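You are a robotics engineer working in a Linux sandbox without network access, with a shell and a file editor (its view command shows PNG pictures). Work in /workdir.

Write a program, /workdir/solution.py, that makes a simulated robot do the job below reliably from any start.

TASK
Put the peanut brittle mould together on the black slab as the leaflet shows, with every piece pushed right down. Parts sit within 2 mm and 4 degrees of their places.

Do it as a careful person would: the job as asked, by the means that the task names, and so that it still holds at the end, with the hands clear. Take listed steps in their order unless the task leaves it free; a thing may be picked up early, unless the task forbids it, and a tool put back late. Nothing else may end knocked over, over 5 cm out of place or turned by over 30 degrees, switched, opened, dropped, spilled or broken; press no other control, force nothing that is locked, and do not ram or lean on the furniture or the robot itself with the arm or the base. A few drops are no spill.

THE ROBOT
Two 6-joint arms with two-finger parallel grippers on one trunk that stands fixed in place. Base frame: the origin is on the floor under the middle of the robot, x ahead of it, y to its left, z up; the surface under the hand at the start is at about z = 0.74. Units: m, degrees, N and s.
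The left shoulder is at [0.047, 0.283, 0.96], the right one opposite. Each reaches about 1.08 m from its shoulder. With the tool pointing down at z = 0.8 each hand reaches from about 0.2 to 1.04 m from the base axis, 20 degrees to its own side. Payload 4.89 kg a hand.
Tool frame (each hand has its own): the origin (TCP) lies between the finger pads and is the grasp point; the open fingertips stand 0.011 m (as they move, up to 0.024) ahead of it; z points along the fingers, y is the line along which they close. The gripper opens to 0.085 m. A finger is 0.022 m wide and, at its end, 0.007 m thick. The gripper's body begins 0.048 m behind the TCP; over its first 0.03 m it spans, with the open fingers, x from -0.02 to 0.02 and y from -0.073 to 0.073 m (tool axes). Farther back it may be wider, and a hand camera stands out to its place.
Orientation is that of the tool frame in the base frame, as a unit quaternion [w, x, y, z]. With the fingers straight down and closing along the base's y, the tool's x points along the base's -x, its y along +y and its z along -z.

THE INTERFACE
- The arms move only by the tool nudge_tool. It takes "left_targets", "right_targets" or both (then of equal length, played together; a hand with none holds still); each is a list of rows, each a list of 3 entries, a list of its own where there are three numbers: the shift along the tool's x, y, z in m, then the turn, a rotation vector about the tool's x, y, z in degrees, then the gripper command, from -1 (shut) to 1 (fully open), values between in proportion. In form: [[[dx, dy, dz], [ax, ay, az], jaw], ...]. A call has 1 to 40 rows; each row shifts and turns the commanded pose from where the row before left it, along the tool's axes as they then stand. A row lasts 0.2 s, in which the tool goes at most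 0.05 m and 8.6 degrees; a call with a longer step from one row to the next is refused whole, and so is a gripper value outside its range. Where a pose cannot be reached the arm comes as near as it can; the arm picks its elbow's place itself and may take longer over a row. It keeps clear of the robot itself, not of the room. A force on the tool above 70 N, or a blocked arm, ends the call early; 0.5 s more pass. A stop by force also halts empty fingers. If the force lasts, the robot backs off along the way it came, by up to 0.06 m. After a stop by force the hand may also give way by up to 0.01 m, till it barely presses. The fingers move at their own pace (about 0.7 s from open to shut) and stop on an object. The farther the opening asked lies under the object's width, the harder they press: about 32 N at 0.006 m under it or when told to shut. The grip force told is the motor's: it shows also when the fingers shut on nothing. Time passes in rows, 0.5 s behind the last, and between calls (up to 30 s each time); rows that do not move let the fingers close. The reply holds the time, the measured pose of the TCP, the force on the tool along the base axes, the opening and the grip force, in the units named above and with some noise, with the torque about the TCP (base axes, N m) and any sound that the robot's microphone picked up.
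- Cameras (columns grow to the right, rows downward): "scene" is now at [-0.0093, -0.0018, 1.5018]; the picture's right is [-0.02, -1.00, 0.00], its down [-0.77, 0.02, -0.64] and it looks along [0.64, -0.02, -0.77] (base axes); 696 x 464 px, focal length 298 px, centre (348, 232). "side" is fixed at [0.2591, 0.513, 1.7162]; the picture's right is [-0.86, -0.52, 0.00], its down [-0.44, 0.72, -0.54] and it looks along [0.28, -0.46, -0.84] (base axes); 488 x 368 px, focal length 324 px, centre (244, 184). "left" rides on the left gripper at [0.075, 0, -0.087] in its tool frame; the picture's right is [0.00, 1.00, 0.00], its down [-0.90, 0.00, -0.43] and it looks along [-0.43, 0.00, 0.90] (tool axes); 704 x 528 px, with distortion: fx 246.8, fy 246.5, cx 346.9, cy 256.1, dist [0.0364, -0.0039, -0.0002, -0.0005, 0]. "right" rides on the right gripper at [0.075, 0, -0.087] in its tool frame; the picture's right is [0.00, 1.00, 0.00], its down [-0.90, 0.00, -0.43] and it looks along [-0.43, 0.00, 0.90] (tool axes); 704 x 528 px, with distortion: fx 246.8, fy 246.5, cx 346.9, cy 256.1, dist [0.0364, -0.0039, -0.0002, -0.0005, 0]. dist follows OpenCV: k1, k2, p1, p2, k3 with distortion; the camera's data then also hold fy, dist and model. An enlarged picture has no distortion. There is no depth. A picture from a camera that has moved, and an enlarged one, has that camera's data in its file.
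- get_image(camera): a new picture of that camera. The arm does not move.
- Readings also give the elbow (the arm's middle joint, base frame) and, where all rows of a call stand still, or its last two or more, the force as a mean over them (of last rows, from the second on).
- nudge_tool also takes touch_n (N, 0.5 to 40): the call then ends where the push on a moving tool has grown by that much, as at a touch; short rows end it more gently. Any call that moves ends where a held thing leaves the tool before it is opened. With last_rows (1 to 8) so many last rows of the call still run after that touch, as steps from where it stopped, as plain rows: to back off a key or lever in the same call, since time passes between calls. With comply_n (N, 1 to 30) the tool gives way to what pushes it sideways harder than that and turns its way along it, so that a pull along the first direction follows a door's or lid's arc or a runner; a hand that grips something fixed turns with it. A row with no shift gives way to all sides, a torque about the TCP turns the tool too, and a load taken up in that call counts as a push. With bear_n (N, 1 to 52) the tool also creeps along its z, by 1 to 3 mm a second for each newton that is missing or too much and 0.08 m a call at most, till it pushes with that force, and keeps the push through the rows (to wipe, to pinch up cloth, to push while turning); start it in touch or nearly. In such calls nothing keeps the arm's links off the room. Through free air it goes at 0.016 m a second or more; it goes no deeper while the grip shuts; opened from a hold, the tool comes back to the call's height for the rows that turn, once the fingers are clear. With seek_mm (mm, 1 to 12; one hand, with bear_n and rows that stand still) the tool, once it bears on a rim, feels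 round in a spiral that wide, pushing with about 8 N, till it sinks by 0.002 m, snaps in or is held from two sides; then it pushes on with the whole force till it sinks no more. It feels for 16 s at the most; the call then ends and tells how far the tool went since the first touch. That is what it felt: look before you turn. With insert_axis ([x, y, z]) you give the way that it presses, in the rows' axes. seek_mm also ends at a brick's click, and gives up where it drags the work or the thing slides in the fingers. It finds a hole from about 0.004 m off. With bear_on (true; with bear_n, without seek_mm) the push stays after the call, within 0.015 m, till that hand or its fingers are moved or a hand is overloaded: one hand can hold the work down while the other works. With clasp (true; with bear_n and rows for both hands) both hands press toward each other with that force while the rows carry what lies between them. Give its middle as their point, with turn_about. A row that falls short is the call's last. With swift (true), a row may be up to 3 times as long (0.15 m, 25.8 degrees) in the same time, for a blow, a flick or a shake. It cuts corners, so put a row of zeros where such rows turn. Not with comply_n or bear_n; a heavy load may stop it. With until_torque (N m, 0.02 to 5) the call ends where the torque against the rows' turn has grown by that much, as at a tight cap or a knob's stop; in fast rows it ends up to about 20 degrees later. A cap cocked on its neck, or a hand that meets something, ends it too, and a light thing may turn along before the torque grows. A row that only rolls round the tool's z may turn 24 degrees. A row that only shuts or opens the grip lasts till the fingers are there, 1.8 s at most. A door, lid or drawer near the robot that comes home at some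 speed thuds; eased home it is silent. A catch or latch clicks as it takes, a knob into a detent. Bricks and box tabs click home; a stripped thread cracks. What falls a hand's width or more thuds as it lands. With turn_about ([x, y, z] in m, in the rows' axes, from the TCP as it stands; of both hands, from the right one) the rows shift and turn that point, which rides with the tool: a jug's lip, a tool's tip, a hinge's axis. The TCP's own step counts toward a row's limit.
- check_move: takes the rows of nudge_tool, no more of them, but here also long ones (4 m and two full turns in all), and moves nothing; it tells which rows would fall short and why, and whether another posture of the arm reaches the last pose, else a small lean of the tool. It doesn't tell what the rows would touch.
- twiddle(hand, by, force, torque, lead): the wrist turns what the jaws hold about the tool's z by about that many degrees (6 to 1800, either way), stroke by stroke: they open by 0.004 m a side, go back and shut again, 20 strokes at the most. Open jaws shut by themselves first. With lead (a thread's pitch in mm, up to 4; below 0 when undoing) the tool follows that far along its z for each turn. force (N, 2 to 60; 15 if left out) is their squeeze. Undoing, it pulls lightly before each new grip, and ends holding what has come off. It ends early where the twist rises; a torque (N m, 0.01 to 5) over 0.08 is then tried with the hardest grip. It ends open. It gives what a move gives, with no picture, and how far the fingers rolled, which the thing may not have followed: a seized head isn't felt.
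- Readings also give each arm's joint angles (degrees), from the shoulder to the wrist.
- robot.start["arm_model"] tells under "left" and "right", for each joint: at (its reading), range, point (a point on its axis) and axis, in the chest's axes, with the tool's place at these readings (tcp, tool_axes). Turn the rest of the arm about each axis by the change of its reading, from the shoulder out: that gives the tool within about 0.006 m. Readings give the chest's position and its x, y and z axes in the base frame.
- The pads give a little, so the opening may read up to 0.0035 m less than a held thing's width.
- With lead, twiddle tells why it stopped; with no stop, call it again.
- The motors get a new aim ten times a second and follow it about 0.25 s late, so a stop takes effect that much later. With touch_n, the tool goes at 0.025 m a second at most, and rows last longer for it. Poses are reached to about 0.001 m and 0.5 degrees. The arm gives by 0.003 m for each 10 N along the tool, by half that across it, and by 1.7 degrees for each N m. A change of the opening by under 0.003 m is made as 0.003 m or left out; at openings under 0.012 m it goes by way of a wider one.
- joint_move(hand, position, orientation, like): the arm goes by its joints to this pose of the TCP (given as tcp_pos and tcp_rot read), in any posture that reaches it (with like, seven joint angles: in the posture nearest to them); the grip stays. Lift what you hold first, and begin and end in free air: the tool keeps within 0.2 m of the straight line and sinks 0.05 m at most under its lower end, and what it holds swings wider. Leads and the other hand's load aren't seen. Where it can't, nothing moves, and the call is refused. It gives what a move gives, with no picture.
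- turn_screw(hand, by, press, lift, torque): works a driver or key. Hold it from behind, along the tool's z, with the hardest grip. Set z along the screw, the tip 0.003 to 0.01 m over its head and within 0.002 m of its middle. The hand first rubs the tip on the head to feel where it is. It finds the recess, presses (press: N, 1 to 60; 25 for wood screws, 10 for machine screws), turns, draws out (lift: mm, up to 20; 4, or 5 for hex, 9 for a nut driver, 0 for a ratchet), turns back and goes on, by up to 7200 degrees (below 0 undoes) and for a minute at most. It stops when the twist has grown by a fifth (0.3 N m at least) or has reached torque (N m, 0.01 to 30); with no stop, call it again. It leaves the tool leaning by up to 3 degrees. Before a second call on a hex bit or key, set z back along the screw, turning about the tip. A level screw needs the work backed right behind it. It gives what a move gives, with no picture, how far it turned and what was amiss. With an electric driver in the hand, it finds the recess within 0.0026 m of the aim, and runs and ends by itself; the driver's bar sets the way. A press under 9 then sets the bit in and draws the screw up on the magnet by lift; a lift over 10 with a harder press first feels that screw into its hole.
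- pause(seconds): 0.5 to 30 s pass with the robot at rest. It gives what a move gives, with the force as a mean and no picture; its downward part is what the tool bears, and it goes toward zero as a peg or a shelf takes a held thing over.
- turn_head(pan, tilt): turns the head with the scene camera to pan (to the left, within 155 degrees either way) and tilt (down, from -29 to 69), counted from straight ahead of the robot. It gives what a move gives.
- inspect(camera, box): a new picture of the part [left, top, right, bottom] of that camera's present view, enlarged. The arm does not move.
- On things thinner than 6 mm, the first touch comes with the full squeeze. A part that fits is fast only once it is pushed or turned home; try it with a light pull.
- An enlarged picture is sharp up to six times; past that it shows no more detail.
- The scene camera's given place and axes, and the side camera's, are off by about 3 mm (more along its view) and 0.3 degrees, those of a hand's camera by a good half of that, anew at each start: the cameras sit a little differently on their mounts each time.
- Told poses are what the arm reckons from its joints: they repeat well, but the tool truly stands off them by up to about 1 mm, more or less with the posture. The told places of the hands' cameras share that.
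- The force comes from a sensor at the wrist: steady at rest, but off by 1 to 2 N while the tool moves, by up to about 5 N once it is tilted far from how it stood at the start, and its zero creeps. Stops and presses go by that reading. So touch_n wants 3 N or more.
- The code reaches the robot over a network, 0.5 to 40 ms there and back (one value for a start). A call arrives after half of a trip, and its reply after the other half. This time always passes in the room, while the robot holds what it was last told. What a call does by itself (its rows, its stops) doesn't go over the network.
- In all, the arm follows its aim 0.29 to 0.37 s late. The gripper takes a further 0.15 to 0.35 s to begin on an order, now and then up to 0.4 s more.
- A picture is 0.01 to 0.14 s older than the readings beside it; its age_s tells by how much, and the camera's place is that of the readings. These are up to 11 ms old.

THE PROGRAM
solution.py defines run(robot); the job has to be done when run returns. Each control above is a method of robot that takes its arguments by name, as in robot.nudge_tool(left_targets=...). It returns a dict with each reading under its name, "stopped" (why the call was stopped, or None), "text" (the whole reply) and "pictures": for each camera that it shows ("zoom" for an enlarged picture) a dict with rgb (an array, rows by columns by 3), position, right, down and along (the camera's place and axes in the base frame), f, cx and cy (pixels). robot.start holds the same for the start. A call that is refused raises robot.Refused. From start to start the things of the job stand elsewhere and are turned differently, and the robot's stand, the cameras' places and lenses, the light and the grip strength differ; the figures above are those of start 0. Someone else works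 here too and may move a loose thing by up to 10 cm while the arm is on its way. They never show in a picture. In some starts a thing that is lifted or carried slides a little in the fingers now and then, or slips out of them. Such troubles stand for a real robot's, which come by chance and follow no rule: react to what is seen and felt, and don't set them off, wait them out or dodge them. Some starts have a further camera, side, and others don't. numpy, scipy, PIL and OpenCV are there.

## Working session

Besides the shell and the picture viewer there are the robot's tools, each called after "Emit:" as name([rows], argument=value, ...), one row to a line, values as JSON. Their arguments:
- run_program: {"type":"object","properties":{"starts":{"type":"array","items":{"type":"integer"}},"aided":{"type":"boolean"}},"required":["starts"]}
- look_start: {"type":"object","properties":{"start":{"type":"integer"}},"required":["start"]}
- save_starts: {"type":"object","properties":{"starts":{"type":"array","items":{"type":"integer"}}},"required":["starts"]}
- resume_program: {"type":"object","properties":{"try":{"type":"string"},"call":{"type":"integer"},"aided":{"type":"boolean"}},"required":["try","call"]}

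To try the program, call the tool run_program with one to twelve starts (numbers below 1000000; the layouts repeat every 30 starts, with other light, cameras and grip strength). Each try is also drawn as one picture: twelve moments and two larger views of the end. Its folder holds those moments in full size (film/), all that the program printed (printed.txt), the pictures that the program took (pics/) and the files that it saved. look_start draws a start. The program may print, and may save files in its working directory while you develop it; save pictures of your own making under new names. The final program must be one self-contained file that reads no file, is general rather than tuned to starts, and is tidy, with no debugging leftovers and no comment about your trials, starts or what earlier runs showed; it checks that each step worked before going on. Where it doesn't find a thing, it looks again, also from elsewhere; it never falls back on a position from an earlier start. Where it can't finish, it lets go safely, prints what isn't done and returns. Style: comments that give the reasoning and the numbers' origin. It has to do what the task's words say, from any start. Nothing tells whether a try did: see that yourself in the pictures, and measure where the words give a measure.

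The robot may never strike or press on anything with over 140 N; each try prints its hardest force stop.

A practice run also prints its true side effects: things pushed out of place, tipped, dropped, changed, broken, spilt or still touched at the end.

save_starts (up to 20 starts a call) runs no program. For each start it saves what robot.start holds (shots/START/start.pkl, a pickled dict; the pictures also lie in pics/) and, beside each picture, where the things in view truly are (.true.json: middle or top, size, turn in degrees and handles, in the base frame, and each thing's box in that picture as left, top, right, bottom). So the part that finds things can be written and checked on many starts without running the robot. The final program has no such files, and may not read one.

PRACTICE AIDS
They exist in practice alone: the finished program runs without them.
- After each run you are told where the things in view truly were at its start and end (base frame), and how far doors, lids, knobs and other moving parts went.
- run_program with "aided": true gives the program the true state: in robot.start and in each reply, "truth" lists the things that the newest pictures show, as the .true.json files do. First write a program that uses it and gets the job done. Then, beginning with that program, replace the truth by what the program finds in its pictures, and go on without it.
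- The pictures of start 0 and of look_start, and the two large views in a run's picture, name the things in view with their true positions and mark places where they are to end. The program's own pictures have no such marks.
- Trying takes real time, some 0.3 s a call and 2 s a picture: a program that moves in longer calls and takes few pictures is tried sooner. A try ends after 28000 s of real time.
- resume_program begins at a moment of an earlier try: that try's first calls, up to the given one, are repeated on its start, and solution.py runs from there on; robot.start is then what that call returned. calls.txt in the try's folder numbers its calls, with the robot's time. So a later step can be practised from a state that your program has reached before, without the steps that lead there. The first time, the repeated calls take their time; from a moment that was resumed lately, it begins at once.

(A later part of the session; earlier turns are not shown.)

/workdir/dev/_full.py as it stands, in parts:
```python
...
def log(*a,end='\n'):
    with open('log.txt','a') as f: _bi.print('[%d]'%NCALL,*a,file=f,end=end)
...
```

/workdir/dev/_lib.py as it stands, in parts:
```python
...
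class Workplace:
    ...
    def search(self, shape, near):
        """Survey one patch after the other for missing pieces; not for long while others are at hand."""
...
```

Emit:
run_program(starts=[300,303,305,306,310,313,316,319], aided=true)

```text
start 300: the program ran to its end; ended at 854 s after 380 calls; force stops 0; side effects: none; picture: runs/072_start300/film.png
truly, at the start (base frame, m): stone slab middle [0.603, 0.045, 0.759], turned -88.0 degrees; grooved rail middle [0.663, 0.458, 0.76], turned -18.0 degrees; grooved rail middle [0.651, 0.349, 0.764], turned 179.0 degrees; long divider middle [0.649, 0.301, 0.764], turned -1.0 degrees; long divider middle [0.648, 0.257, 0.764], turned -1.0 degrees; end wall middle [0.637, -0.372, 0.764], turned -8.0 degrees; end wall middle [0.588, -0.479, 0.759], turned 44.0 degrees; short divider middle [0.664, -0.177, 0.764], turned -8.0 degrees; short divider middle [0.659, -0.216, 0.764], turned -8.0 degrees; short divider middle [0.653, -0.255, 0.764], turned -8.0 degrees; short divider middle [0.648, -0.293, 0.764], turned -8.0 degrees; short divider middle [0.642, -0.332, 0.764], turned -8.0 degrees; divider board middle [0.647, -0.296, 0.75], turned -98.0 degrees; rail board middle [0.65, 0.331, 0.75], turned -91.0 degrees; leaflet middle [0.918, 0.047, 0.873], turned -89.0 degrees
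truly, at the end (base frame, m): stone slab middle [0.604, 0.045, 0.759], turned -88.0 degrees; grooved rail middle [0.532, 0.042, 0.772], turned 92.0 degrees; grooved rail middle [0.677, 0.047, 0.772], turned -88.0 degrees; long divider middle [0.584, 0.044, 0.772], turned -88.0 degrees; long divider middle [0.626, 0.045, 0.773], turned 92.0 degrees; end wall middle [0.6, 0.152, 0.772], turned 2.0 degrees; end wall middle [0.609, -0.064, 0.772], turned 2.0 degrees; short divider middle [0.664, -0.177, 0.764], turned -8.0 degrees; short divider middle [0.659, -0.216, 0.764], turned -8.0 degrees; short divider middle [0.653, -0.254, 0.764], turned -8.0 degrees; short divider middle [0.648, -0.293, 0.764], turned -8.0 degrees; short divider middle [0.642, -0.332, 0.764], turned -8.0 degrees; napkin middle [0.406, -0.679, 0.755], its own corners [[0.432, -0.654, 0.74], [0.476, -0.714, 0.759], [0.418, -0.81, 0.741], [0.295, -0.589, 0.741]], 38% lying open; rail board middle [0.65, 0.331, 0.75], turned -91.0 degrees; divider board middle [0.647, -0.296, 0.75], turned -98.0 degrees

start 303: the program ran to its end; ended at 1416 s after 601 calls; force stops 0; side effects: none; picture: runs/072_start303/film.png
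truly, at the start (base frame, m): stone slab middle [0.744, 0.13, 0.759], turned -85.0 degrees; grooved rail middle [0.665, 0.538, 0.761], turned -25.0 degrees; grooved rail middle [0.744, 0.432, 0.764], turned -178.0 degrees; long divider middle [0.746, 0.384, 0.764], turned 2.0 degrees; long divider middle [0.747, 0.34, 0.764], turned 2.0 degrees; end wall middle [0.749, -0.354, 0.762], turned -100.0 degrees; end wall middle [0.665, -0.387, 0.754], turned 135.0 degrees; short divider middle [0.725, -0.075, 0.764], turned 0.0 degrees; short divider middle [0.725, -0.114, 0.764], turned 0.0 degrees; short divider middle [0.725, -0.153, 0.764], turned 0.0 degrees; short divider middle [0.725, -0.192, 0.764], turned 0.0 degrees; short divider middle [0.725, -0.231, 0.764], turned 0.0 degrees; rail board middle [0.745, 0.414, 0.75], turned -88.0 degrees; divider board middle [0.725, -0.195, 0.75], turned -90.0 degrees
truly, at the end (base frame, m): stone slab middle [0.436, -0.298, 0.759], turned 142.0 degrees; grooved rail middle [0.481, -0.24, 0.772], turned -38.0 degrees; grooved rail middle [0.391, -0.355, 0.772], turned 142.0 degrees; long divider middle [0.661, 0.181, 0.741], turned 134.0 degrees; long divider middle [0.423, -0.314, 0.774], turned 142.0 degrees; end wall middle [0.521, -0.364, 0.778], turned 52.0 degrees; end wall middle [0.351, -0.231, 0.772], turned 52.0 degrees; short divider middle [0.598, -0.386, 0.764], turned 44.0 degrees; short divider middle [0.625, -0.413, 0.764], turned 44.0 degrees; short divider middle [0.652, -0.441, 0.764], turned 44.0 degrees; short divider middle [0.679, -0.47, 0.764], turned 44.0 degrees; short divider middle [0.706, -0.498, 0.764], turned 44.0 degrees; napkin middle [0.506, -0.579, 0.755], its own corners [[0.532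, -0.554, 0.74], [0.576, -0.614, 0.759], [0.518, -0.71, 0.741], [0.395, -0.489, 0.741]], 38% lying open
Not done, since no way for the right arm to [0.71 0.14 1.07].  Not in the mould: long divider, short divider, short divider, short divider, short divider, short divider

start 305: the program ran to its end; ended at 742 s after 314 calls; force stops 1, the hardest at 82 N; side effects: none; picture: runs/072_start305/film.png
truly, at the start (base frame, m): stone slab middle [0.639, -0.012, 0.759], turned -95.0 degrees; grooved rail middle [0.575, 0.373, 0.764], turned 169.0 degrees; grooved rail middle [0.653, 0.299, 0.764], turned 175.0 degrees; long divider middle [0.649, 0.251, 0.764], turned -5.0 degrees; long divider middle [0.645, 0.207, 0.764], turned -5.0 degrees; end wall middle [0.637, -0.417, 0.764], turned 1.0 degrees; end wall middle [0.583, -0.509, 0.76], turned 37.0 degrees; short divider middle [0.635, -0.22, 0.764], turned 1.0 degrees; short divider middle [0.635, -0.259, 0.764], turned 1.0 degrees; short divider middle [0.636, -0.298, 0.764], turned 1.0 degrees; short divider middle [0.636, -0.337, 0.764], turned 1.0 degrees; short divider middle [0.636, -0.376, 0.764], turned 1.0 degrees; divider board middle [0.636, -0.34, 0.75], turned -89.0 degrees; rail board middle [0.651, 0.281, 0.75], turned -95.0 degrees
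truly, at the end (base frame, m): stone slab middle [0.64, -0.012, 0.759], turned -95.0 degrees; grooved rail middle [0.568, -0.007, 0.772], turned 85.0 degrees; grooved rail middle [0.713, -0.018, 0.772], turned -95.0 degrees; long divider middle [0.619, -0.011, 0.772], turned 85.0 degrees; long divider middle [0.661, -0.014, 0.772], turned 85.0 degrees; end wall middle [0.649, 0.095, 0.772], turned -5.0 degrees; end wall middle [0.632, -0.12, 0.772], turned -4.0 degrees; short divider middle [0.635, -0.219, 0.764], turned 1.0 degrees; short divider middle [0.635, -0.258, 0.764], turned 1.0 degrees; short divider middle [0.636, -0.297, 0.764], turned 1.0 degrees; short divider middle [0.636, -0.336, 0.764], turned 1.0 degrees; short divider middle [0.636, -0.375, 0.764], turned 1.0 degrees; napkin middle [0.407, -0.729, 0.755], its own corners [[0.432, -0.704, 0.74], [0.476, -0.764, 0.759], [0.419, -0.86, 0.741], [0.295, -0.639, 0.741]], 38% lying open; rail board middle [0.651, 0.281, 0.75], turned -95.0 degrees; divider board middle [0.636, -0.339, 0.75], turned -89.0 degrees

start 306: the program ran to its end; ended at 962 s after 411 calls; force stops 0; side effects: none; picture: runs/072_start306/film.png
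truly, at the start (base frame, m): stone slab middle [0.603, 0.078, 0.759], turned -86.0 degrees; grooved rail middle [0.566, 0.527, 0.754], turned -179.0 degrees; grooved rail middle [0.586, 0.403, 0.764], turned -176.0 degrees; long divider middle [0.59, 0.356, 0.764], turned 4.0 degrees; long divider middle [0.593, 0.312, 0.764], turned 4.0 degrees; end wall middle [0.573, -0.444, 0.754], turned 43.0 degrees; end wall middle [0.49, -0.346, 0.764], turned -168.0 degrees; short divider middle [0.573, -0.124, 0.764], turned 0.0 degrees; short divider middle [0.573, -0.163, 0.764], turned 0.0 degrees; short divider middle [0.574, -0.202, 0.764], turned 0.0 degrees; short divider middle [0.574, -0.241, 0.764], turned 0.0 degrees; short divider middle [0.574, -0.28, 0.764], turned 0.0 degrees; divider board middle [0.574, -0.244, 0.75], turned -90.0 degrees; rail board middle [0.587, 0.386, 0.75], turned -86.0 degrees; leaflet middle [0.86, 0.098, 0.873], turned -91.0 degrees
truly, at the end (base frame, m): stone slab middle [0.604, 0.079, 0.759], turned -86.0 degrees; grooved rail middle [0.532, 0.074, 0.772], turned 94.0 degrees; grooved rail middle [0.678, 0.084, 0.772], turned -86.0 degrees; long divider middle [0.584, 0.077, 0.772], turned -86.0 degrees; long divider middle [0.626, 0.08, 0.773], turned -86.0 degrees; end wall middle [0.613, -0.029, 0.772], turned 4.0 degrees; end wall middle [0.597, 0.187, 0.772], turned -176.0 degrees; short divider middle [0.573, -0.124, 0.764], turned 0.0 degrees; short divider middle [0.573, -0.163, 0.764], turned 0.0 degrees; short divider middle [0.574, -0.202, 0.764], turned 0.0 degrees; short divider middle [0.574, -0.241, 0.764], turned 0.0 degrees; short divider middle [0.574, -0.28, 0.764], turned 0.0 degrees; rail board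 middle [0.587, 0.385, 0.75], turned -86.0 degrees; napkin middle [0.357, -0.629, 0.755], its own corners [[0.382, -0.604, 0.74], [0.426, -0.664, 0.759], [0.369, -0.76, 0.741], [0.245, -0.539, 0.741]], 38% lying open; divider board middle [0.574, -0.244, 0.75], turned -90.0 degrees

start 310: the program ran to its end; ended at 1975 s after 864 calls; force stops 0; side effects: none; picture: runs/072_start310/film.png
truly, at the start (base frame, m): stone slab middle [0.597, 0.093, 0.759], turned -87.0 degrees; grooved rail middle [0.659, 0.51, 0.762], turned -15.0 degrees; grooved rail middle [0.596, 0.404, 0.764], turned -174.0 degrees; long divider middle [0.602, 0.357, 0.764], turned 6.0 degrees; long divider middle [0.607, 0.313, 0.764], turned 6.0 degrees; end wall middle [0.63, -0.447, 0.754], turned 159.0 degrees; end wall middle [0.573, -0.346, 0.764], turned 0.0 degrees; short divider middle [0.573, -0.107, 0.764], turned 0.0 degrees; short divider middle [0.573, -0.146, 0.764], turned 0.0 degrees; short divider middle [0.573, -0.185, 0.764], turned 0.0 degrees; short divider middle [0.573, -0.224, 0.764], turned 0.0 degrees; short divider middle [0.573, -0.263, 0.764], turned 0.0 degrees; rail board middle [0.598, 0.386, 0.75], turned -84.0 degrees; divider board middle [0.573, -0.227, 0.75], turned -90.0 degrees; leaflet middle [0.87, 0.08, 0.873], turned -90.0 degrees
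truly, at the end (base frame, m): stone slab middle [0.583, 0.008, 0.764], turned -73.0 degrees; grooved rail middle [0.513, -0.013, 0.777], turned 107.0 degrees; grooved rail middle [0.652, 0.029, 0.777], turned -73.0 degrees; long divider middle [0.312, -0.081, 0.741], turned -75.0 degrees; long divider middle [0.409, -0.078, 0.757], turned -82.0 degrees; end wall middle [0.614, -0.096, 0.78], turned -163.0 degrees; end wall middle [0.374, 0.026, 0.754], turned 9.0 degrees; short divider middle [0.591, -0.178, 0.764], turned 5.0 degrees; short divider middle [0.595, -0.217, 0.764], turned 5.0 degrees; short divider middle [0.598, -0.256, 0.764], turned 5.0 degrees; short divider middle [0.601, -0.295, 0.764], turned 5.0 degrees; short divider middle [0.605, -0.334, 0.764], turned 5.0 degrees; napkin middle [0.356, -0.629, 0.755], its own corners [[0.382, -0.604, 0.74], [0.426, -0.664, 0.759], [0.368, -0.76, 0.741], [0.245, -0.539, 0.741]], 38% lying open; rail board middle [0.598, 0.386, 0.75], turned -84.0 degrees; divider board middle [0.602, -0.297, 0.75], turned -85.0 degrees
Not done, since the rail is not right down.  Not in the mould: rail, end wall, end wall, long divider, long divider, short divider, short divider, short divider, short divider, short divider

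start 313: the program ran to its end; ended at 1763 s after 800 calls; force stops 1, the hardest at 70 N; side effects: none; picture: runs/072_start313/film.png
truly, at the start (base frame, m): stone slab middle [0.579, 0.024, 0.759], turned -95.0 degrees; grooved rail middle [0.637, 0.485, 0.754], turned -172.0 degrees; grooved rail middle [0.588, 0.338, 0.764], turned 178.0 degrees; long divider middle [0.586, 0.29, 0.764], turned -2.0 degrees; long divider middle [0.584, 0.246, 0.764], turned -2.0 degrees; end wall middle [0.515, -0.48, 0.754], turned -151.0 degrees; end wall middle [0.679, -0.448, 0.754], turned -128.0 degrees; short divider middle [0.594, -0.171, 0.764], turned 0.0 degrees; short divider middle [0.594, -0.21, 0.764], turned 0.0 degrees; short divider middle [0.594, -0.249, 0.764], turned 0.0 degrees; short divider middle [0.594, -0.288, 0.764], turned 0.0 degrees; short divider middle [0.594, -0.327, 0.764], turned 0.0 degrees; divider board middle [0.594, -0.291, 0.75], turned -90.0 degrees; rail board middle [0.587, 0.32, 0.75], turned -92.0 degrees; leaflet middle [0.858, 0.062, 0.873], turned -90.0 degrees
truly, at the end (base frame, m): stone slab middle [0.58, 0.024, 0.759], turned -95.0 degrees; grooved rail middle [0.507, 0.03, 0.772], turned 85.0 degrees; grooved rail middle [0.653, 0.018, 0.772], turned -95.0 degrees; long divider middle [0.586, 0.29, 0.764], turned -2.0 degrees; long divider middle [0.379, 0.001, 0.741], turned -95.0 degrees; end wall middle [0.57, -0.083, 0.786], turned 175.0 degrees; end wall middle [0.587, 0.133, 0.809], turned 175.0 degrees; short divider middle [0.594, -0.172, 0.764], turned 0.0 degrees; short divider middle [0.594, -0.211, 0.764], turned 0.0 degrees; short divider middle [0.594, -0.25, 0.764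], turned 0.0 degrees; short divider middle [0.594, -0.289, 0.764], turned 0.0 degrees; short divider middle [0.594, -0.327, 0.764], turned 0.0 degrees; rail board middle [0.587, 0.32, 0.75], turned -92.0 degrees; napkin middle [0.357, -0.679, 0.755], its own corners [[0.382, -0.654, 0.74], [0.426, -0.714, 0.759], [0.369, -0.81, 0.741], [0.245, -0.589, 0.741]], 38% lying open; divider board middle [0.594, -0.291, 0.75], turned -90.0 degrees
Not done, since the end wall does not come free.  Not in the mould: end wall, end wall, long divider, long divider, short divider, short divider, short divider, short divider, short divider

start 316: the program ran to its end; ended at 880 s after 374 calls; force stops 0; side effects: none; picture: runs/072_start316/film.png
truly, at the start (base frame, m): stone slab middle [0.65, 0.134, 0.759], turned -88.0 degrees; grooved rail middle [0.698, 0.555, 0.754], turned -3.0 degrees; grooved rail middle [0.665, 0.438, 0.764], turned 180.0 degrees; long divider middle [0.665, 0.39, 0.764], turned 0.0 degrees; long divider middle [0.665, 0.346, 0.764], turned 0.0 degrees; end wall middle [0.621, -0.33, 0.764], turned 1.0 degrees; end wall middle [0.581, -0.39, 0.754], turned 170.0 degrees; short divider middle [0.637, -0.07, 0.764], turned 6.0 degrees; short divider middle [0.641, -0.109, 0.764], turned 6.0 degrees; short divider middle [0.645, -0.148, 0.764], turned 6.0 degrees; short divider middle [0.65, -0.187, 0.764], turned 6.0 degrees; short divider middle [0.654, -0.225, 0.764], turned 6.0 degrees; divider board middle [0.65, -0.19, 0.75], turned -84.0 degrees; rail board middle [0.665, 0.42, 0.75], turned -90.0 degrees; leaflet middle [0.92, 0.13, 0.873], turned -90.0 degrees
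truly, at the end (base frame, m): stone slab middle [0.651, 0.134, 0.759], turned -88.0 degrees; grooved rail middle [0.578, 0.131, 0.772], turned 92.0 degrees; grooved rail middle [0.724, 0.137, 0.772], turned -88.0 degrees; long divider middle [0.63, 0.133, 0.772], turned -88.0 degrees; long divider middle [0.672, 0.135, 0.772], turned 92.0 degrees; end wall middle [0.656, 0.026, 0.772], turned 3.0 degrees; end wall middle [0.647, 0.242, 0.772], turned -177.0 degrees; short divider middle [0.637, -0.07, 0.764], turned 6.0 degrees; short divider middle [0.641, -0.109, 0.764], turned 6.0 degrees; short divider middle [0.645, -0.148, 0.764], turned 6.0 degrees; short divider middle [0.65, -0.187, 0.764], turned 6.0 degrees; short divider middle [0.654, -0.225, 0.764], turned 6.0 degrees; napkin middle [0.406, -0.579, 0.755], its own corners [[0.432, -0.554, 0.74], [0.476, -0.614, 0.759], [0.418, -0.71, 0.741], [0.295, -0.489, 0.741]], 38% lying open; rail board middle [0.665, 0.42, 0.75], turned -90.0 degrees; divider board middle [0.65, -0.19, 0.75], turned -84.0 degrees

start 319: the program ran to its end; ended at 983 s after 432 calls; force stops 0; side effects: none; picture: runs/072_start319/film.png
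truly, at the start (base frame, m): stone slab middle [0.647, 0.041, 0.759], turned -97.0 degrees; grooved rail middle [0.693, 0.455, 0.761], turned -24.0 degrees; grooved rail middle [0.682, 0.348, 0.764], turned -179.0 degrees; long divider middle [0.683, 0.3, 0.764], turned 1.0 degrees; long divider middle [0.683, 0.256, 0.764], turned 1.0 degrees; end wall middle [0.671, -0.366, 0.764], turned 0.0 degrees; end wall middle [0.721, -0.451, 0.754], turned -174.0 degrees; short divider middle [0.671, -0.169, 0.764], turned 0.0 degrees; short divider middle [0.671, -0.208, 0.764], turned 0.0 degrees; short divider middle [0.671, -0.247, 0.764], turned 0.0 degrees; short divider middle [0.671, -0.286, 0.764], turned 0.0 degrees; short divider middle [0.671, -0.325, 0.764], turned 0.0 degrees; divider board middle [0.671, -0.289, 0.75], turned -90.0 degrees; rail board middle [0.682, 0.33, 0.75], turned -89.0 degrees
truly, at the end (base frame, m): stone slab middle [0.648, 0.041, 0.759], turned -97.0 degrees; grooved rail middle [0.575, 0.05, 0.772], turned 83.0 degrees; grooved rail middle [0.72, 0.032, 0.772], turned -97.0 degrees; long divider middle [0.626, 0.044, 0.772], turned 83.0 degrees; long divider middle [0.669, 0.039, 0.772], turned 83.0 degrees; end wall middle [0.661, 0.148, 0.772], turned -7.0 degrees; end wall middle [0.634, -0.066, 0.772], turned 173.0 degrees; short divider middle [0.671, -0.169, 0.764], turned 0.0 degrees; short divider middle [0.671, -0.208, 0.764], turned 0.0 degrees; short divider middle [0.671, -0.247, 0.764], turned 0.0 degrees; short divider middle [0.671, -0.286, 0.764], turned 0.0 degrees; short divider middle [0.671, -0.325, 0.764], turned 0.0 degrees; napkin middle [0.457, -0.679, 0.755], its own corners [[0.482, -0.654, 0.74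], [0.526, -0.714, 0.759], [0.469, -0.81, 0.741], [0.345, -0.589, 0.741]], 38% lying open; rail board middle [0.682, 0.331, 0.75], turned -90.0 degrees; divider board middle [0.671, -0.289, 0.75], turned -90.0 degrees
```

```bash
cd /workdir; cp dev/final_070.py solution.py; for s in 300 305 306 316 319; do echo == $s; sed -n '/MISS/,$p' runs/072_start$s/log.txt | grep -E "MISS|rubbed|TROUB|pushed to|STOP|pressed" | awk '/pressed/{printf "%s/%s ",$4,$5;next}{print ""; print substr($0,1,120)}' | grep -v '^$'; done
```

```text
== 300
[213]    MISS 3.9 end 1 both False
[224]    pushed to 5.0 true [2, 42] 
7.7/7.2 7.3/7.0 7.4/7.0 1.8/1.6 1.9/1.6 2.0/1.7 12.8/12.6 12.7/12.3 12.8/12.5 
[258]    rubbed 7
12.8/12.5 12.9/12.5 12.6/12.4 
[270]    rubbed 9
12.8/12.5 12.8/12.3 12.8/12.4 
[282]    rubbed 11
11.9/-12.0 -6.1/-18.7 -6.7/-17.8 
[292] TROUBLE the long divider is not right down
[329]    pushed to -0.5 [-2.4, 2.3, 10.7] true [0, 28] 
0.4/-0.4 -0.3/-0.6 
[351]    MISS -3.1 end -1 both False
[362]    pushed to -1.3 true [0, 28] 
-0.3/-0.4 
== 305
[208]    MISS -4.5 end -1 both False
[219]    pushed to 7.0 true [3, 42] 
10.2/6.7 6.7/6.5 6.9/6.6 1.5/1.4 1.5/1.5 1.4/1.3 12.4/12.1 12.3/11.7 12.6/12.2 
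[255]    rubbed 7
-0.6/-0.7 
[271]    MISS 4.7 end 1 both True
[282]    pushed to 12.8 true [14, 42] 
13.1/9.4 9.8/5.1 
[293]       STOP t 688.7 stopped in row 16 (left hand): the force on the tool passed its limit at 82 N (the readings are
5.3/-0.7 -0.7/-0.8 -0.6/-0.6 
== 306
[243]    MISS -4.1 end 1 both False
[254]    pushed to 9.4 true [2, 42] 
8.2/7.2 7.3/7.0 7.2/7.0 1.6/1.5 1.7/1.5 1.6/1.4 12.9/12.7 12.8/12.2 12.7/-0.5 
[288]    rubbed 7
-0.4/-0.5 
[304]    MISS 3.6 end 1 both True
[315]    pushed to 12.6 true [14, 42] 
13.3/13.3 13.3/2.7 3.1/2.5 3.3/2.5 3.2/2.5 3.6/2.7 3.7/2.6 3.8/2.6 3.6/2.4 
[347] TROUBLE the long divider is not right down
[393]    pushed to -0.1 [-2.6, 2.3, 9.1] true [0, 28] 
-0.2/-0.3 
== 316
[213]    MISS 5.3 end -1 both True
[224]    pushed to 12.1 true [14, 42] 
13.3/13.0 13.4/2.7 3.4/2.7 3.1/2.6 3.4/2.8 3.6/2.8 3.3/2.5 3.6/2.4 3.2/2.7 
[256] TROUBLE the long divider is not right down
[304]    pushed to 0.0 [-1.4, 1.3, 7.7] true [0, 28] 
-0.2/-0.3 
[323]    MISS -3.0 end -1 both False
[334]    pushed to 5.4 true [1, 43] 
7.8/6.9 7.2/7.1 7.3/6.9 12.8/12.6 12.5/-0.4 -0.2/-0.1 -0.3/-0.3 
== 319
[245]    MISS -3.6 end -1 both False
[256]    pushed to 2.8 true [0, 43] 
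7.5/7.3 7.4/7.3 7.2/6.9 2.0/1.8 2.1/1.8 2.1/2.0 12.8/12.6 13.1/12.9 12.8/12.7 
[292]    rubbed 7
13.1/12.9 13.0/12.4 12.9/12.2 
[304]    rubbed 9
6.5/-0.3 -0.0/-0.1 
[324]    MISS -3.7 end -1 both True
[335]    pushed to 6.2 true [14, 42] 
13.6/13.3 13.6/2.8 2.9/2.7 2.8/2.7 2.9/2.7 2.9/2.7 3.5/2.5 3.6/2.6 3.4/2.7 
[367] TROUBLE the long divider is not right down
[414]    pushed to -1.3 [-1.2, -3.3, 4.9] true [0, 28] 
-1.4/-1.2 
```

```bash
cd /workdir; sed -n '/MISS/,$p' runs/072_start303/log.txt | cut -c1-190 | head -130
```

```text
[227]    MISS -3.5 end -1 both False
[230]    landed [  6.3   7.1 -29. ] [-0.04  0.08  0.02] true [28, 56] 
[234]    enter [-0.4 -0.2  2.4] [-0.2 -0.1 -0.3] 0.3 true [26, 54] 
[237]    astride [  0.3   0.2 -30.4] [-0.2, 0.1, -0.5] true [30, 59] 
[238]    pushed to 6.0 true [2, 42] 
[243]    pressed 4 8.5 7.3
[246]    pressed 4 7.6 7.2
[249]    pressed 4 7.7 5.2
[253]    pressed 4 -0.0 -0.1
[257]    pressed 4 0.1 -0.1
[260] mould [0.85 0.85] r(0.8 0.0|0.71) r(0.4 0.0|0.80) e(0.5 0.0|0.55) e(0.7 0.0|0.63) l(0.9 0.0|0.46)
[260]    TRUE [0.744, 0.13] r0(-1 0 0 t0) r1(0 1 0 t0) e2(0 1 0 t2) e3(-1 1 0 t1) l4(-1 0 0 t4)
[260] choose left long divider  [745.8 384.8 763.1] yaw    1.68 pitch -0.07 roll  -0.87 cost 2.9 hold [-27.   0.  19.] [ 0.  0. -1.] 0.019 False
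[262]    measure [262] long divider  [746.2 385.2 763. ] yaw    1.79 pitch  0.21 roll  -0.65 moved [ 0.4  0.4 -0.2] [0.79 0.62 0.95]
[264]    measure [264] long divider  [745.9 385.4 763. ] yaw    1.74 pitch  0.16 roll  -0.32 moved [-0.3  0.2  0.1] [0.77 0.61 0.95]
[267]    shut 0.0029 [-0.0272  0.0002  0.0189]
[268]    weight [ 0.3 -0.1  0.9]
[270]    line up: arm [ 0.23 -1.63 -0.54] [0.04 0.11 0.06] met 0.67
[270]       in hand [0.26 0.59 0.39] [ 0.    0.03 -0.15] [0.75 0.33]
[270]    MISS 4.4 end -1 both False
[273]    landed [  6.2   6.9 -28.1] [-0.18 -0.16 -0.24] true [28, 56] 
[277]    enter [-0.2 -0.1  2.3] [-0.1 -0.  -0.4] 0.4 true [26, 55] 
[280]    astride [  0.3   0.2 -30.8] [-1.0, 0.0, -0.2] true [30, 59] 
[281]    pushed to 5.8 true [2, 43] 
[286]    pressed 5 8.3 7.2
[289]    pressed 5 7.5 7.1
[292]    pressed 5 7.6 7.2
[296]    pressed 5 13.1 12.8
[299]    pressed 5 13.0 12.7
[302]    pressed 5 12.9 12.5
[305]    rubbed 7
[308]    pressed 5 13.1 12.8
[311]    pressed 5 13.0 12.6
[314]    pressed 5 13.2 12.9
[317]    rubbed 9
[320]    pressed 5 13.0 12.7
[323]    pressed 5 13.0 12.6
[326]    pressed 5 12.9 12.6
[329]    rubbed 11
[332]    pressed 5 12.7 -14.1
[335]    pressed 5 7.5 -17.6
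[338]    pressed 5 3.0 -17.2
[342]    pressed 5 3.7 2.0
[345]    pressed 5 2.0 1.8
[348]    pressed 5 1.9 1.6
[349] TROUBLE the long divider is not right down
[354] slab slab          [742.  130.9 749. ] yaw  -84.57 pitch  0.00 roll  -0.00 [0.75 0.69]
[360]    found long divider  [730.4 129.5 777.8] yaw   99.74 pitch -2.92 roll   0.53 6.9
[360] mould [0.79 0.85] r(0.9 0.0|0.66) r(0.5 0.0|0.67) e(0.9 0.0|0.70) e(0.9 0.0|0.58) l(0.8 0.0|0.57)
[360]    TRUE [0.745, 0.13] r0(-1 0 0 t0) r1(-0 -0 0 t0) e2(0 0 0 t0) e3(-1 -0 0 t1) l4(0 0 0 t1) l5(-1 8 7 t4)
[360] choose right long divider  [730.4 129.5 777.8] yaw   99.74 pitch -2.92 roll   0.53 cost 0.8 hold [27.  0. 19.] [ 0.  0. -1.] 0.019 False
[362]    measure [362] long divider  [732.2 130.5 778.2] yaw   99.64 pitch -3.54 roll   0.30 moved [ 0.6 -2.   0.4] [0.71 0.43 0.95]
[362] TROUBLE the long divider is not where it was
[367] slab slab          [741.8 131.  749. ] yaw  -84.58 pitch  0.00 roll  -0.00 [0.74 0.7 ]
[373]    found long divider  [730.2 129.7 778.4] yaw   99.65 pitch -3.32 roll   0.47 7.3
[373] mould [0.76 0.84] r(0.8 0.0|0.66) r(0.6 0.0|0.71) e(0.8 0.0|0.71) e(1.1 0.0|0.69) l(0.8 0.0|0.55)
[373]    TRUE [0.745, 0.13] r0(-1 0 0 t0) r1(-0 -0 0 t0) e2(0 1 0 t0) e3(-1 -1 0 t1) l4(0 0 0 t1) l5(-1 8 7 t4)
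[373] choose right long divider  [730.2 129.7 778.4] yaw   99.65 pitch -3.32 roll   0.47 cost 5.9 hold [-27.   0.  19.] [ 0.  0. -1.] 0.019 False
[375]    measure [375] long divider  [731.7 127.8 778.4] yaw   99.67 pitch -3.47 roll   0.54 moved [-2.1 -1.2 -0.1] [0.71 0.4  0.95]
[377]    measure [377] long divider  [732.  128.3 778.8] yaw   99.64 pitch -3.35 roll   0.56 moved [ 0.4 -0.4  0.4] [0.67 0.49 0.95]
[380]    shut 0.0029 [-0.0275  0.0001  0.0186]
[382]    hold 2 left [385] sank 0.3 [  0.1  -4.2 -44.4] 2
[386]    weight [-6.4 -1.1  4. ]
[387] TROUBLE the long divider does not come free
[389]       STOP t 937.7 stopped in row 5 (left hand): the held thing left the tool; the commanded pose is now the measured one
[395] slab slab          [742.4 130.8 749. ] yaw  -84.60 pitch  0.00 roll  -0.00 [0.75 0.73]
[401]    found long divider  [731.5 126.4 793.9] yaw  100.28 pitch -3.16 roll   0.03 7.0
[401] mould [0.82 0.84] r(0.4 0.0|0.66) r(0.5 0.0|0.64) e(0.7 0.0|0.70) e(1.0 0.0|0.69) l(0.4 0.0|0.57)
[401]    TRUE [0.745, 0.13] r0(-0 -1 0 t0) r1(-0 -0 0 t0) e2(-0 -1 0 t0) e3(-1 -0 0 t1) l4(-1 -1 0 t1) l5(3 9 22 t3)
[401] choose right long divider  [731.5 126.4 793.9] yaw  100.28 pitch -3.16 roll   0.03 cost 10.9 hold [27.  0. 19.] [ 0.  0. -1.] 0.019 False
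[401] TROUBLE no way for the right arm to [0.73 0.16 0.93]
[408]    found long divider  [733.5 127.2 793. ] yaw  -79.63 pitch  2.73 roll   8.63 6.8
[408] choose right long divider  [733.5 127.2 793. ] yaw  -79.63 pitch  2.73 roll   8.63 cost 16.0 hold [27.  0. 19.] [ 0.  0. -1.] 0.019 False
[410]    measure [410] long divider  [735.  125.4 795.4] yaw  -79.44 pitch  0.95 roll   8.92 moved [2.1 1.4 2.1] [0.74 0.43 0.95]
[412]    measure [412] long divider  [735.2 126.  795.3] yaw  -79.45 pitch  1.02 roll   9.16 moved [-0.6  0.3 -0.1] [0.77 0.46 0.9 ]
[415]    shut 0.004 [-0.0266 -0.0013  0.0192]
[417]    hold 2 left [420] sank 1.5 [ -0.5  -3.6 -44.5] 2
[421]    weight [-12.3   0.8   6.2]
[422] TROUBLE the long divider does not come free
[424]       STOP t 1010.4 stopped in row 5 (left hand): the held thing left the tool; the commanded pose is now the measured one
[430] slab slab          [742.2 130.6 749. ] yaw  -84.62 pitch  0.00 roll  -0.00 [0.74 0.7 ]
[436]    found long divider  [732.6 125.9 793.4] yaw  -79.53 pitch  3.07 roll  -0.37 7.8
[436] mould [0.76 0.84] r(0.7 0.0|0.65) r(0.5 0.0|0.71) e(0.6 0.0|0.70) e(0.9 0.0|0.72) l(0.7 0.0|0.56)
[436]    TRUE [0.745, 0.13] r0(0 0 0 t0) r1(-0 -0 0 t0) e2(0 0 0 t0) e3(-1 -0 0 t1) l4(0 0 0 t1) l5(3 10 22 t3)
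[436] choose right long divider  [732.6 125.9 793.4] yaw  -79.53 pitch  3.07 roll  -0.37 cost 21.2 hold [-10.   0.  19.] [ 0.  0. -1.] 0.019 False
[438]    measure [438] long divider  [734.3 126.9 793.2] yaw  -79.60 pitch  3.27 roll  -0.75 moved [-0.8  1.8 -0.2] [0.8  0.61 0.95]
[440]    measure [440] long divider  [734.2 126.3 793.3] yaw  -79.60 pitch  3.28 roll  -1.07 moved [ 0.6 -0.2  0.1] [0.73 0.52 0.95]
[443]    shut 0.0029 [-0.0096 -0.0002  0.0185]
[444]    weight [2.7 1.1 3.3]
[445] TROUBLE the long divider does not come free
[450] slab slab          [742.5 130.5 748.9] yaw  -84.58 pitch  0.00 roll  -0.00 [0.77 0.74]
[456]    found long divider  [733.1 124.9 793.8] yaw  -79.32 pitch  2.34 roll  -0.92 7.5
[456] mould [0.76 0.85] r(0.6 0.0|0.67) r(0.5 0.0|0.66) e(0.7 0.0|0.70) e(0.7 0.0|0.65) l(0.6 0.0|0.57)
[456]    TRUE [0.745, 0.13] r0(0 -1 0 t0) r1(-0 -0 0 t0) e2(1 0 0 t0) e3(-0 -1 0 t1) l4(-0 -1 0 t1) l5(4 11 23 t3)
[456] choose right long divider  [733.1 124.9 793.8] yaw  -79.32 pitch  2.34 roll  -0.92 cost 26.0 hold [-20.   0.  19.] [ 0.  0. -1.] 0.019 False
[458]    measure [458] long divider  [734.6 125.9 794.2] yaw  -79.46 pitch  3.03 roll  -1.12 moved [-0.6  1.6  0.4] [0.78 0.62 0.95]
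[460]    measure [460] long divider  [735.  125.2 794.3] yaw  -79.41 pitch  3.07 roll  -0.61 moved [0.7 0.3 0.1] [0.76 0.61 0.95]
[463]    shut 0.0029 [-0.0194  0.0007  0.0187]
[464]    weight [0.6 0.6 3.8]
[465] TROUBLE the long divider does not come free
[470] slab slab          [742.5 130.7 748.9] yaw  -84.61 pitch  0.00 roll  -0.00 [0.76 0.72]
[476]    found long divider  [733.1 125.3 795. ] yaw  100.99 pitch -1.95 roll   1.05 7.4
[476] mould [0.73 0.85] r(0.2 0.0|0.67) r(0.6 0.0|0.68) e(0.7 0.0|0.71) e(0.8 0.0|0.67) l(0.5 0.0|0.57)
[476]    TRUE [0.745, 0.13] r0(0 -1 0 t0) r1(-0 -0 0 t0) e2(1 -0 0 t0) e3(-0 -1 0 t1) l4(-0 -1 0 t1) l5(4 11 24 t3)
[476] choose right long divider  [733.1 125.3 795. ] yaw  100.99 pitch -1.95 roll   1.05 cost 31.2 hold [-35.   0.  19.] [ 0.  0. -1.] 0.019 False
[478]    measure [478] long divider  [734.4 123.4 794.9] yaw  100.90 pitch -2.06 roll   1.39 moved [-2.1 -0.9 -0.2] [0.74 0.58 0.95]
[480]    measure [480] long divider  [734.6 123.7 795. ] yaw  100.89 pitch -2.08 roll   1.41 moved [ 0.3 -0.2  0.2] [0.73 0.54 0.95]
[483]    shut 0.0032 [-0.0355  0.0002  0.0182]
[485]    hold 2 left [488] sank 0.2 [ -0.   -3.2 -44.5] 2
[489]    weight [-3.9 -0.   2. ]
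[493]    line up: arm [-0.84  0.51 -0.22] [ 0.02  0.03 -0.04] met 0.02
[493]       in hand [0.   0.43 0.  ] [-0.    0.   -0.04] [0.1  0.25]
[493] TROUBLE the long divider or its seat does not show as it should
[495] TROUBLE the right arm fell short of [ 0.42 -0.37  0.86]
[498]    line up: arm [-0.76 -0.13 -0.13] [-0.    0.03 -0.02] met 0.0
[498]       in hand [ 1.    0.13 -0.24] [ 0.   -0.01  0.09] [0.65 0.21]
[498] TROUBLE the long divider or its seat does not show as it should
[503]    set down [-0.   0.  -4.4]
[507] slab slab          [740.5 162.1 748.9] yaw  -88.36 pitch  0.00 roll  -0.00 [0.   0.48]
[507] TROUBLE the slab is not to be seen
[512]    set down [-0.  -0.  -0.8]
[516] slab slab          [739.5 195.7 748.9] yaw  -86.95 pitch  0.00 roll  -0.00 [0.   0.22]
[516] TROUBLE the slab is not to be seen
[517] TROUBLE no way for the right arm to [0.71 0.14 1.07]
[523]    found long divider  [551.1  80.6 756.4] yaw   91.49 pitch  0.08 roll   0.87 5.2
[523] choose left long divider  [551.1  80.6 756.4] yaw   91.49 pitch  0.08 roll   0.87 cost 4.7 hold [27.  0. 19.] [ 0.  0. -1.] 0.019 False
[526]    measure [526] long divider  [554.8  82.  755.3] yaw   90.34 pitch  0.19 roll   0.24 moved [ 1.3 -3.7 -1. ] [0.46 0.44 0.95]
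[528]    measure [528] long divider  [553.6  82.3 755.1] yaw   91.18 pitch  0.26 roll   1.24 moved [ 0.2  1.2 -0.2] [0.79 0.61 0.95]
[531]    shut 0.0029 [-0.0268  0.0004  0.0186]
[532]       STOP t 1251.9 stopped in row 11 (left hand): the held thing left the tool; the commanded pose is now the measured one
```

```bash
cd /workdir; for s in 310 313; do echo == $s; sed -n '/MISS/,$p' runs/072_start$s/log.txt | grep -E "MISS|rubbed|TROUB|pushed to|STOP|pressed|TRUE|weight|hold |enter|landed|come along" | grep -v choose | awk '/pressed/{printf "%s/%s ",$4,$5;next}{print ""; print substr($0,1,150)}' | grep -v '^$' | head -42; done; sed -n '/\[292\]/,/\[329\]/p' runs/072_start300/log.txt | grep -E "TRUE|weight|hold " | cut -c1-150
```

```text
== 310
[266]    MISS 4.9 end -1 both False
[269]    landed [  6.6   6.7 -28.6] [-0.02  0.23 -0.13] true [28, 56] 
[273]    enter [0.2 0.5 2.6] [-0.3  0.1 -0.1] 0.3 true [25, 54] 
[277]    pushed to 3.0 true [0, 43] 
6.8/6.7 6.9/6.8 6.8/6.6 12.2/12.0 12.4/12.1 12.4/11.8 
[301]    rubbed 7
12.3/12.0 12.1/11.9 12.1/11.9 
[313]    rubbed 9
-2.9/-13.0 -6.4/-18.4 -6.9/-18.4 1.5/1.3 1.5/1.3 1.4/1.3 
[333] TROUBLE the long divider is not right down
[344]    TRUE [0.598, 0.093] r0(-1 0 0 t0) r1(-0 -0 0 t0) e2(0 1 0 t0) e3(-1 0 0 t1) l4(-1 9 7 t4)
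[346] TROUBLE the long divider is not where it was
[357]    TRUE [0.598, 0.093] r0(-1 0 0 t0) r1(-0 -0 0 t0) e2(0 1 0 t0) e3(-1 0 0 t1) l4(-1 9 7 t4)
[374]    hold 2 left [377] sank 0.4 [  0.8  -3.2 -43.7] 2
[378]    weight [-17.4  -0.6   6.9]
[379] TROUBLE the long divider does not come free
[381]       STOP t 880.1 stopped in row 5 (left hand): the held thing left the tool; the commanded pose is now the measured one
[393]    TRUE [0.598, 0.093] r0(0 0 0 t0) r1(-0 -0 0 t0) e2(0 1 0 t0) e3(-0 0 0 t1) l4(-1 10 12 t1)
[401]    weight [ 3.9 -4.6 16.7]
[402] TROUBLE the long divider does not come free
[413]    TRUE [0.598, 0.093] r0(0 0 0 t0) r1(-0 -0 0 t2) e2(0 1 3 t2) e3(-0 0 0 t0) l4(-2 13 21 t3)
[421]    weight [-0.2 -0.9  2.1]
[423] TROUBLE the long divider or its seat does not show as it should
[428] TROUBLE the table does not feel free where it looked so
[434] TROUBLE the table does not feel free where it looked so
[439] TROUBLE the table does not feel free where it looked so
[444] TROUBLE the table does not feel free where it looked so
[449] TROUBLE the table does not feel free where it looked so
[471]    weight [-0.   0.1  0.9]
[473] TROUBLE the long divider or its seat does not show as it should
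[489]    TRUE [0.583, 0.01] r0(0 0 0 t0) r1(8 -46 -4 t8) e3(-2 0 0 t1)
-8.3/-13.3 -7.4/-18.1 -6.4/-17.8 -3.3/-3.5 -6.8/-13.4 -6.6/-18.0 -7.2/-17.7 -0.1/-0.3 
[524] TROUBLE the table does not feel free where it looked so
[564]    weight [ 0.1 -0.2  1.8]
[566] TROUBLE the rail or its seat does not show as it should
[581]    TRUE [0.583, 0.01] r1(8 -46 -4 t8)
-6.8/-12.9 -7.2/-17.8 -6.5/-17.6 
[598]    landed [  6.8   0.3 -21.4] [ 0.21 -0.05  0.28] true [20, 48] g8:39 e0:48 
[602]    enter [-0.   0.4  2.4] [-0.4 -0.3 -0.2] 0.3 true [16, 47] g8:39 e1:45 
[603]    pushed to -0.1 [-2.4, -1.9, 6.7] true [0, 28] g8:39 
-0.7/-0.2 
[611]    TRUE [0.583, 0.01] r0(0 -0 0 t0) r1(8 -46 -4 t8) e3(-2 -1 0 t0)
== 313
[220]    MISS -3.1 end 1 both False
[223]    landed [  6.3   7.2 -29.5] [-0.07  0.04 -0.34] true [28, 56] 
[227]    enter [-0.1  0.1  2.2] [ 0.   0.  -0.1] 0.3 true [26, 54] 
[231]    pushed to 3.7 true [9, 42] 
11.7/7.1 7.3/6.9 7.3/7.0 12.9/12.7 12.8/12.7 12.8/12.6 
[255]    rubbed 7
12.8/12.6 12.7/12.4 12.9/12.4 
[267]    rubbed 9
12.8/12.6 12.8/12.3 12.1/-16.9 
[279]    rubbed 11
-6.9/-14.1 -7.6/-17.7 -7.1/-17.3 2.0/1.5 2.0/1.7 1.8/1.5 
[299] TROUBLE the long divider is not right down
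[310]    TRUE [0.58, 0.024] r0(-0 0 0 t0) r1(0 -0 0 t0) e2(0 -0 0 t1) e3(-1 0 0 t1) l4(-1 10 7 t4)
[318]    weight [-0.1  0.6  3.8]
[319] TROUBLE the long divider does not come free
[330]    TRUE [0.58, 0.024] r0(-0 -1 8 t4) r1(0 -0 0 t0) e2(1 -0 14 t2) e3(-0 -1 1 t2) l4(0 10 15 t1)
8.4/-0.3 -0.4/-0.5 -0.2/-0.2 
[350]    weight [ 0.5 -0.5  3.1]
[351] TROUBLE the long divider does not come free
[362]    TRUE [0.58, 0.024] r0(-0 0 9 t3) r1(0 -0 0 t0) e2(1 0 15 t2) e3(-1 -1 3 t2) l4(0 10 16 t0)
8.4/-0.4 -0.3/-0.4 -0.2/-0.2 
[376] TROUBLE the long divider is not where it was
[387]    TRUE [0.58, 0.024] r0(-1 -1 0 t0) r1(0 -0 0 t0) e2(0 -0 0 t2) e3(-1 0 0 t1) l4(-1 10 8 t3)
[396]    hold 2 left [399] sank 0.3 [ -1.2  -2.7 -45.1] 2
[400]    weight [-12.4   0.1  10.5]
[401] TROUBLE the long divider does not come free
[403]       STOP t 926.6 stopped in row 4 (left hand): the held thing left the tool; the commanded pose is now the measured one
[415]    TRUE [0.58, 0.024] r0(-0 0 0 t0) r1(0 -0 0 t0) e2(0 -0 0 t0) e3(-1 0 0 t1) l4(-3 10 15 t6)
[424]    hold 2 left [427] sank 0.2 [  1.3  -2.9 -45.6] 2
[428]    weight [-16.   -1.2   7.8]
[429] TROUBLE the long divider does not come free
[431]       STOP t 985.7 stopped in row 5 (left hand): the held thing left the tool; the commanded pose is now the measured one
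[443]    TRUE [0.58, 0.024] r0(-0 0 0 t0) r1(0 -0 0 t0) e2(0 -0 0 t0) e3(-1 0 0 t1) l4(-3 10 17 t5)
[451]    weight [ 3.4 -1.1  5.7]
[452] TROUBLE the long divider does not come free
[463]    TRUE [0.58, 0.024] r0(-0 0 8 t4) r1(0 -0 0 t0) e2(1 -0 14 t4) e3(-0 0 1 t2) l4(-1 9 25 t1)
8.3/-0.3 -0.1/-0.1 -0.2/-0.4 
[483]    weight [-3.7 -1.2  3.3]
[484] TROUBLE the long divider does not come free
[495]    TRUE [0.58, 0.024] r0(-0 -1 0 t0) r1(0 -0 0 t0) e2(1 -1 0 t1) e3(-0 -1 0 t1) l4(-1 8 17 t4)
[503]    weight [5.9 0.6 4.3]
[504] TROUBLE the long divider does not come free
[303]    TRUE [0.604, 0.045] r0(1 0 0 t0) r1(0 1 0 t0) e2(1 0 0 t1) e3(-0 1 0 t1) l4(1 8 8 t3)
[303] choose left long divider  [632.5  44.8 778.9] yaw   88.75 pitch  3.52 roll  -0.04 cost 0.9 hold [-27.   0.  19.] [ 0.  0. -1.] 0.019 False
[312]    weight [-0.7  0.2  1.3]
```

```bash
cd /workdir; python3 - <<'E'
import glob,re,numpy as np
good=[];bad=[]
for f in sorted(glob.glob('runs/0[5-7]*/log.txt')):
    L=open(f).read().splitlines()
    for i,l in enumerate(L):
        m=re.search(r'weight \[(.*)\]',l)
        if m:
            v=np.array(m.group(1).split(),float)
            (bad if i+1<len(L) and 'come free' in L[i+1] else good).append((round(np.linalg.norm(v),1),v.tolist(),f[5:17],l.split()[0]))
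print(len(good),np.percentile([g[0] for g in good],[50,90,99])); [print(g) for g in sorted(good)[-10:]]
print(len(bad)); [print(g) for g in sorted(bad)[:12]]
E
grep -n "def hold_on" -A14 dev/src/e_grasp.py; grep -n "^DEEP\|^GROUND" dev/src/*.py; grep -n "def fingertip" -A22 dev/src/*.py | cut -d- -f3-; grep -n "def pointing" -A8 dev/src/*.py | cut -d- -f3-
```

```text
1109 [1.1 1.7 2.2]
(np.float64(2.4), [-0.6, 0.0, 2.3], '058_start109', '[91]')
(np.float64(2.4), [-0.5, 0.9, 2.2], '064_start132', '[59]')
(np.float64(2.5), [-0.3, -0.6, 2.4], '053_start30/', '[57]')
(np.float64(2.5), [0.4, -0.6, 2.4], '066_start228', '[33]')
(np.float64(2.5), [0.5, -0.0, 2.5], '072_start313', '[613]')
(np.float64(2.5), [0.5, 0.7, 2.3], '055_start61/', '[31]')
(np.float64(2.6), [-0.3, -0.1, 2.6], '064_start166', '[59]')
(np.float64(2.8), [-1.4, 1.3, 2.0], '072_start319', '[387]')
(np.float64(4.4), [-3.9, -0.0, 2.0], '072_start303', '[489]')
(np.float64(6.3), [-0.2, 5.5, 3.0], '058_start108', '[409]')
22
(np.float64(0.6), [-0.6, 0.1, -0.1], '072_start313', '[793]')
(np.float64(1.6), [-1.4, -0.6, 0.5], '055_start71/', '[273]')
(np.float64(3.2), [0.5, -0.5, 3.1], '072_start313', '[350]')
(np.float64(3.8), [-0.1, 0.6, 3.8], '072_start313', '[318]')
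(np.float64(3.9), [0.6, 0.6, 3.8], '072_start303', '[464]')
(np.float64(4.4), [2.7, 1.1, 3.3], '072_start303', '[444]')
(np.float64(4.8), [0.1, 0.3, 4.8], '069_start274', '[166]')
(np.float64(5.1), [-3.7, -1.2, 3.3], '072_start313', '[483]')
(np.float64(5.1), [0.2, -0.3, 5.1], '058_start124', '[96]')
(np.float64(5.7), [3.6, 0.1, 4.4], '072_start313', '[551]')
(np.float64(6.7), [3.4, -1.1, 5.7], '072_start313', '[451]')
(np.float64(7.3), [5.9, 0.6, 4.3], '072_start313', '[503]')
20:def hold_on(shape, face, along, camera_side, depth):
21-    """The hold that comes down on a face, with the fingertips `depth` beyond it."""
22-    x, z = camera_side * X, -face
23-    y = np.cross(z, x)
24-    back = np.abs(face) @ shape.half - depth + fingertip(2 * np.abs(y) @ shape.half)
25-    return pose(along * X + back * face, np.column_stack([x, y, z]))
26-
27-
28-def face_held(grip):
29-    """The face of the piece that looks toward the hand."""
30-    axis = 1 + np.abs(grip[2, 1:3]).argmax()
31-    return -np.sign(grip[2, axis]) * np.eye(3)[axis]
32-
33-
34-def is_top(shape, face):
dev/src/e_grasp.py:6:DEEP = 19.5 * MM   # fingertips this far down the piece still stay 8 mm above the slab
dev/src/e_grasp.py:7:GROUND = 3 * MM    # fingertips planned this close over a piece's lowest edge feel their way down
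dev/src/b_shapes.py:135:def fingertip(gap):
    """How far the fingertips stand ahead of the TCP: they swing on links 57.5 mm long."""
    return np.sqrt(0.0575 ** 2 - (gap / 2 - 0.0057) ** 2) - 0.033


def gripper_boxes(gap):
    """The gripper in its tool frame: the two pads first, then the links and the body."""
    tip, y = fingertip(gap), gap / 2

    def link(side, a, b, half_width, half_thickness):
        a, b = np.array([0, side * a[0], a[1]]), np.array([0, side * b[0], b[1]])
        run = unit(b - a)
        return box((a + b) / 2, (half_width, half_thickness, np.linalg.norm(b - a) / 2 + half_thickness / 2),
                   np.column_stack([X, np.cross(run, X), run]))

    knuckle = (y + 0.0255, tip - 0.051)
    elbow = (0.0555 + 0.08 * gap, -0.0635 - 0.28 * gap)
    boxes = [box((0, side * (y + 0.0035), tip - 0.019), (0.011, 0.0035, 0.019)) for side in (-1, 1)]
    for side in (-1, 1):
        # A finger's back slopes out by 0.45 mm for each mm from its tip.
        boxes += [link(side, (y + 0.0045, tip - 0.003), (y + 0.026, tip - 0.051), 0.011, 0.003),
                  link(side, (y + 0.007, tip - 0.022), (y + 0.009, tip - 0.045), 0.009, 0.006),
                  link(side, (y + 0.009, tip - 0.042), knuckle, 0.0135, 0.007),

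    """Tool orientation: DOWN turned about the vertical, then swung to point along a direction."""
    return swing(-Z, unit(np.asarray(along, float))) @ turn(Z * yaw) @ DOWN


def yaw_of(R):
    """The yaw that `pointing` needs to give R."""
    return heading(swing(-Z, R[:, 2]).T @ -R[:, 0])
```

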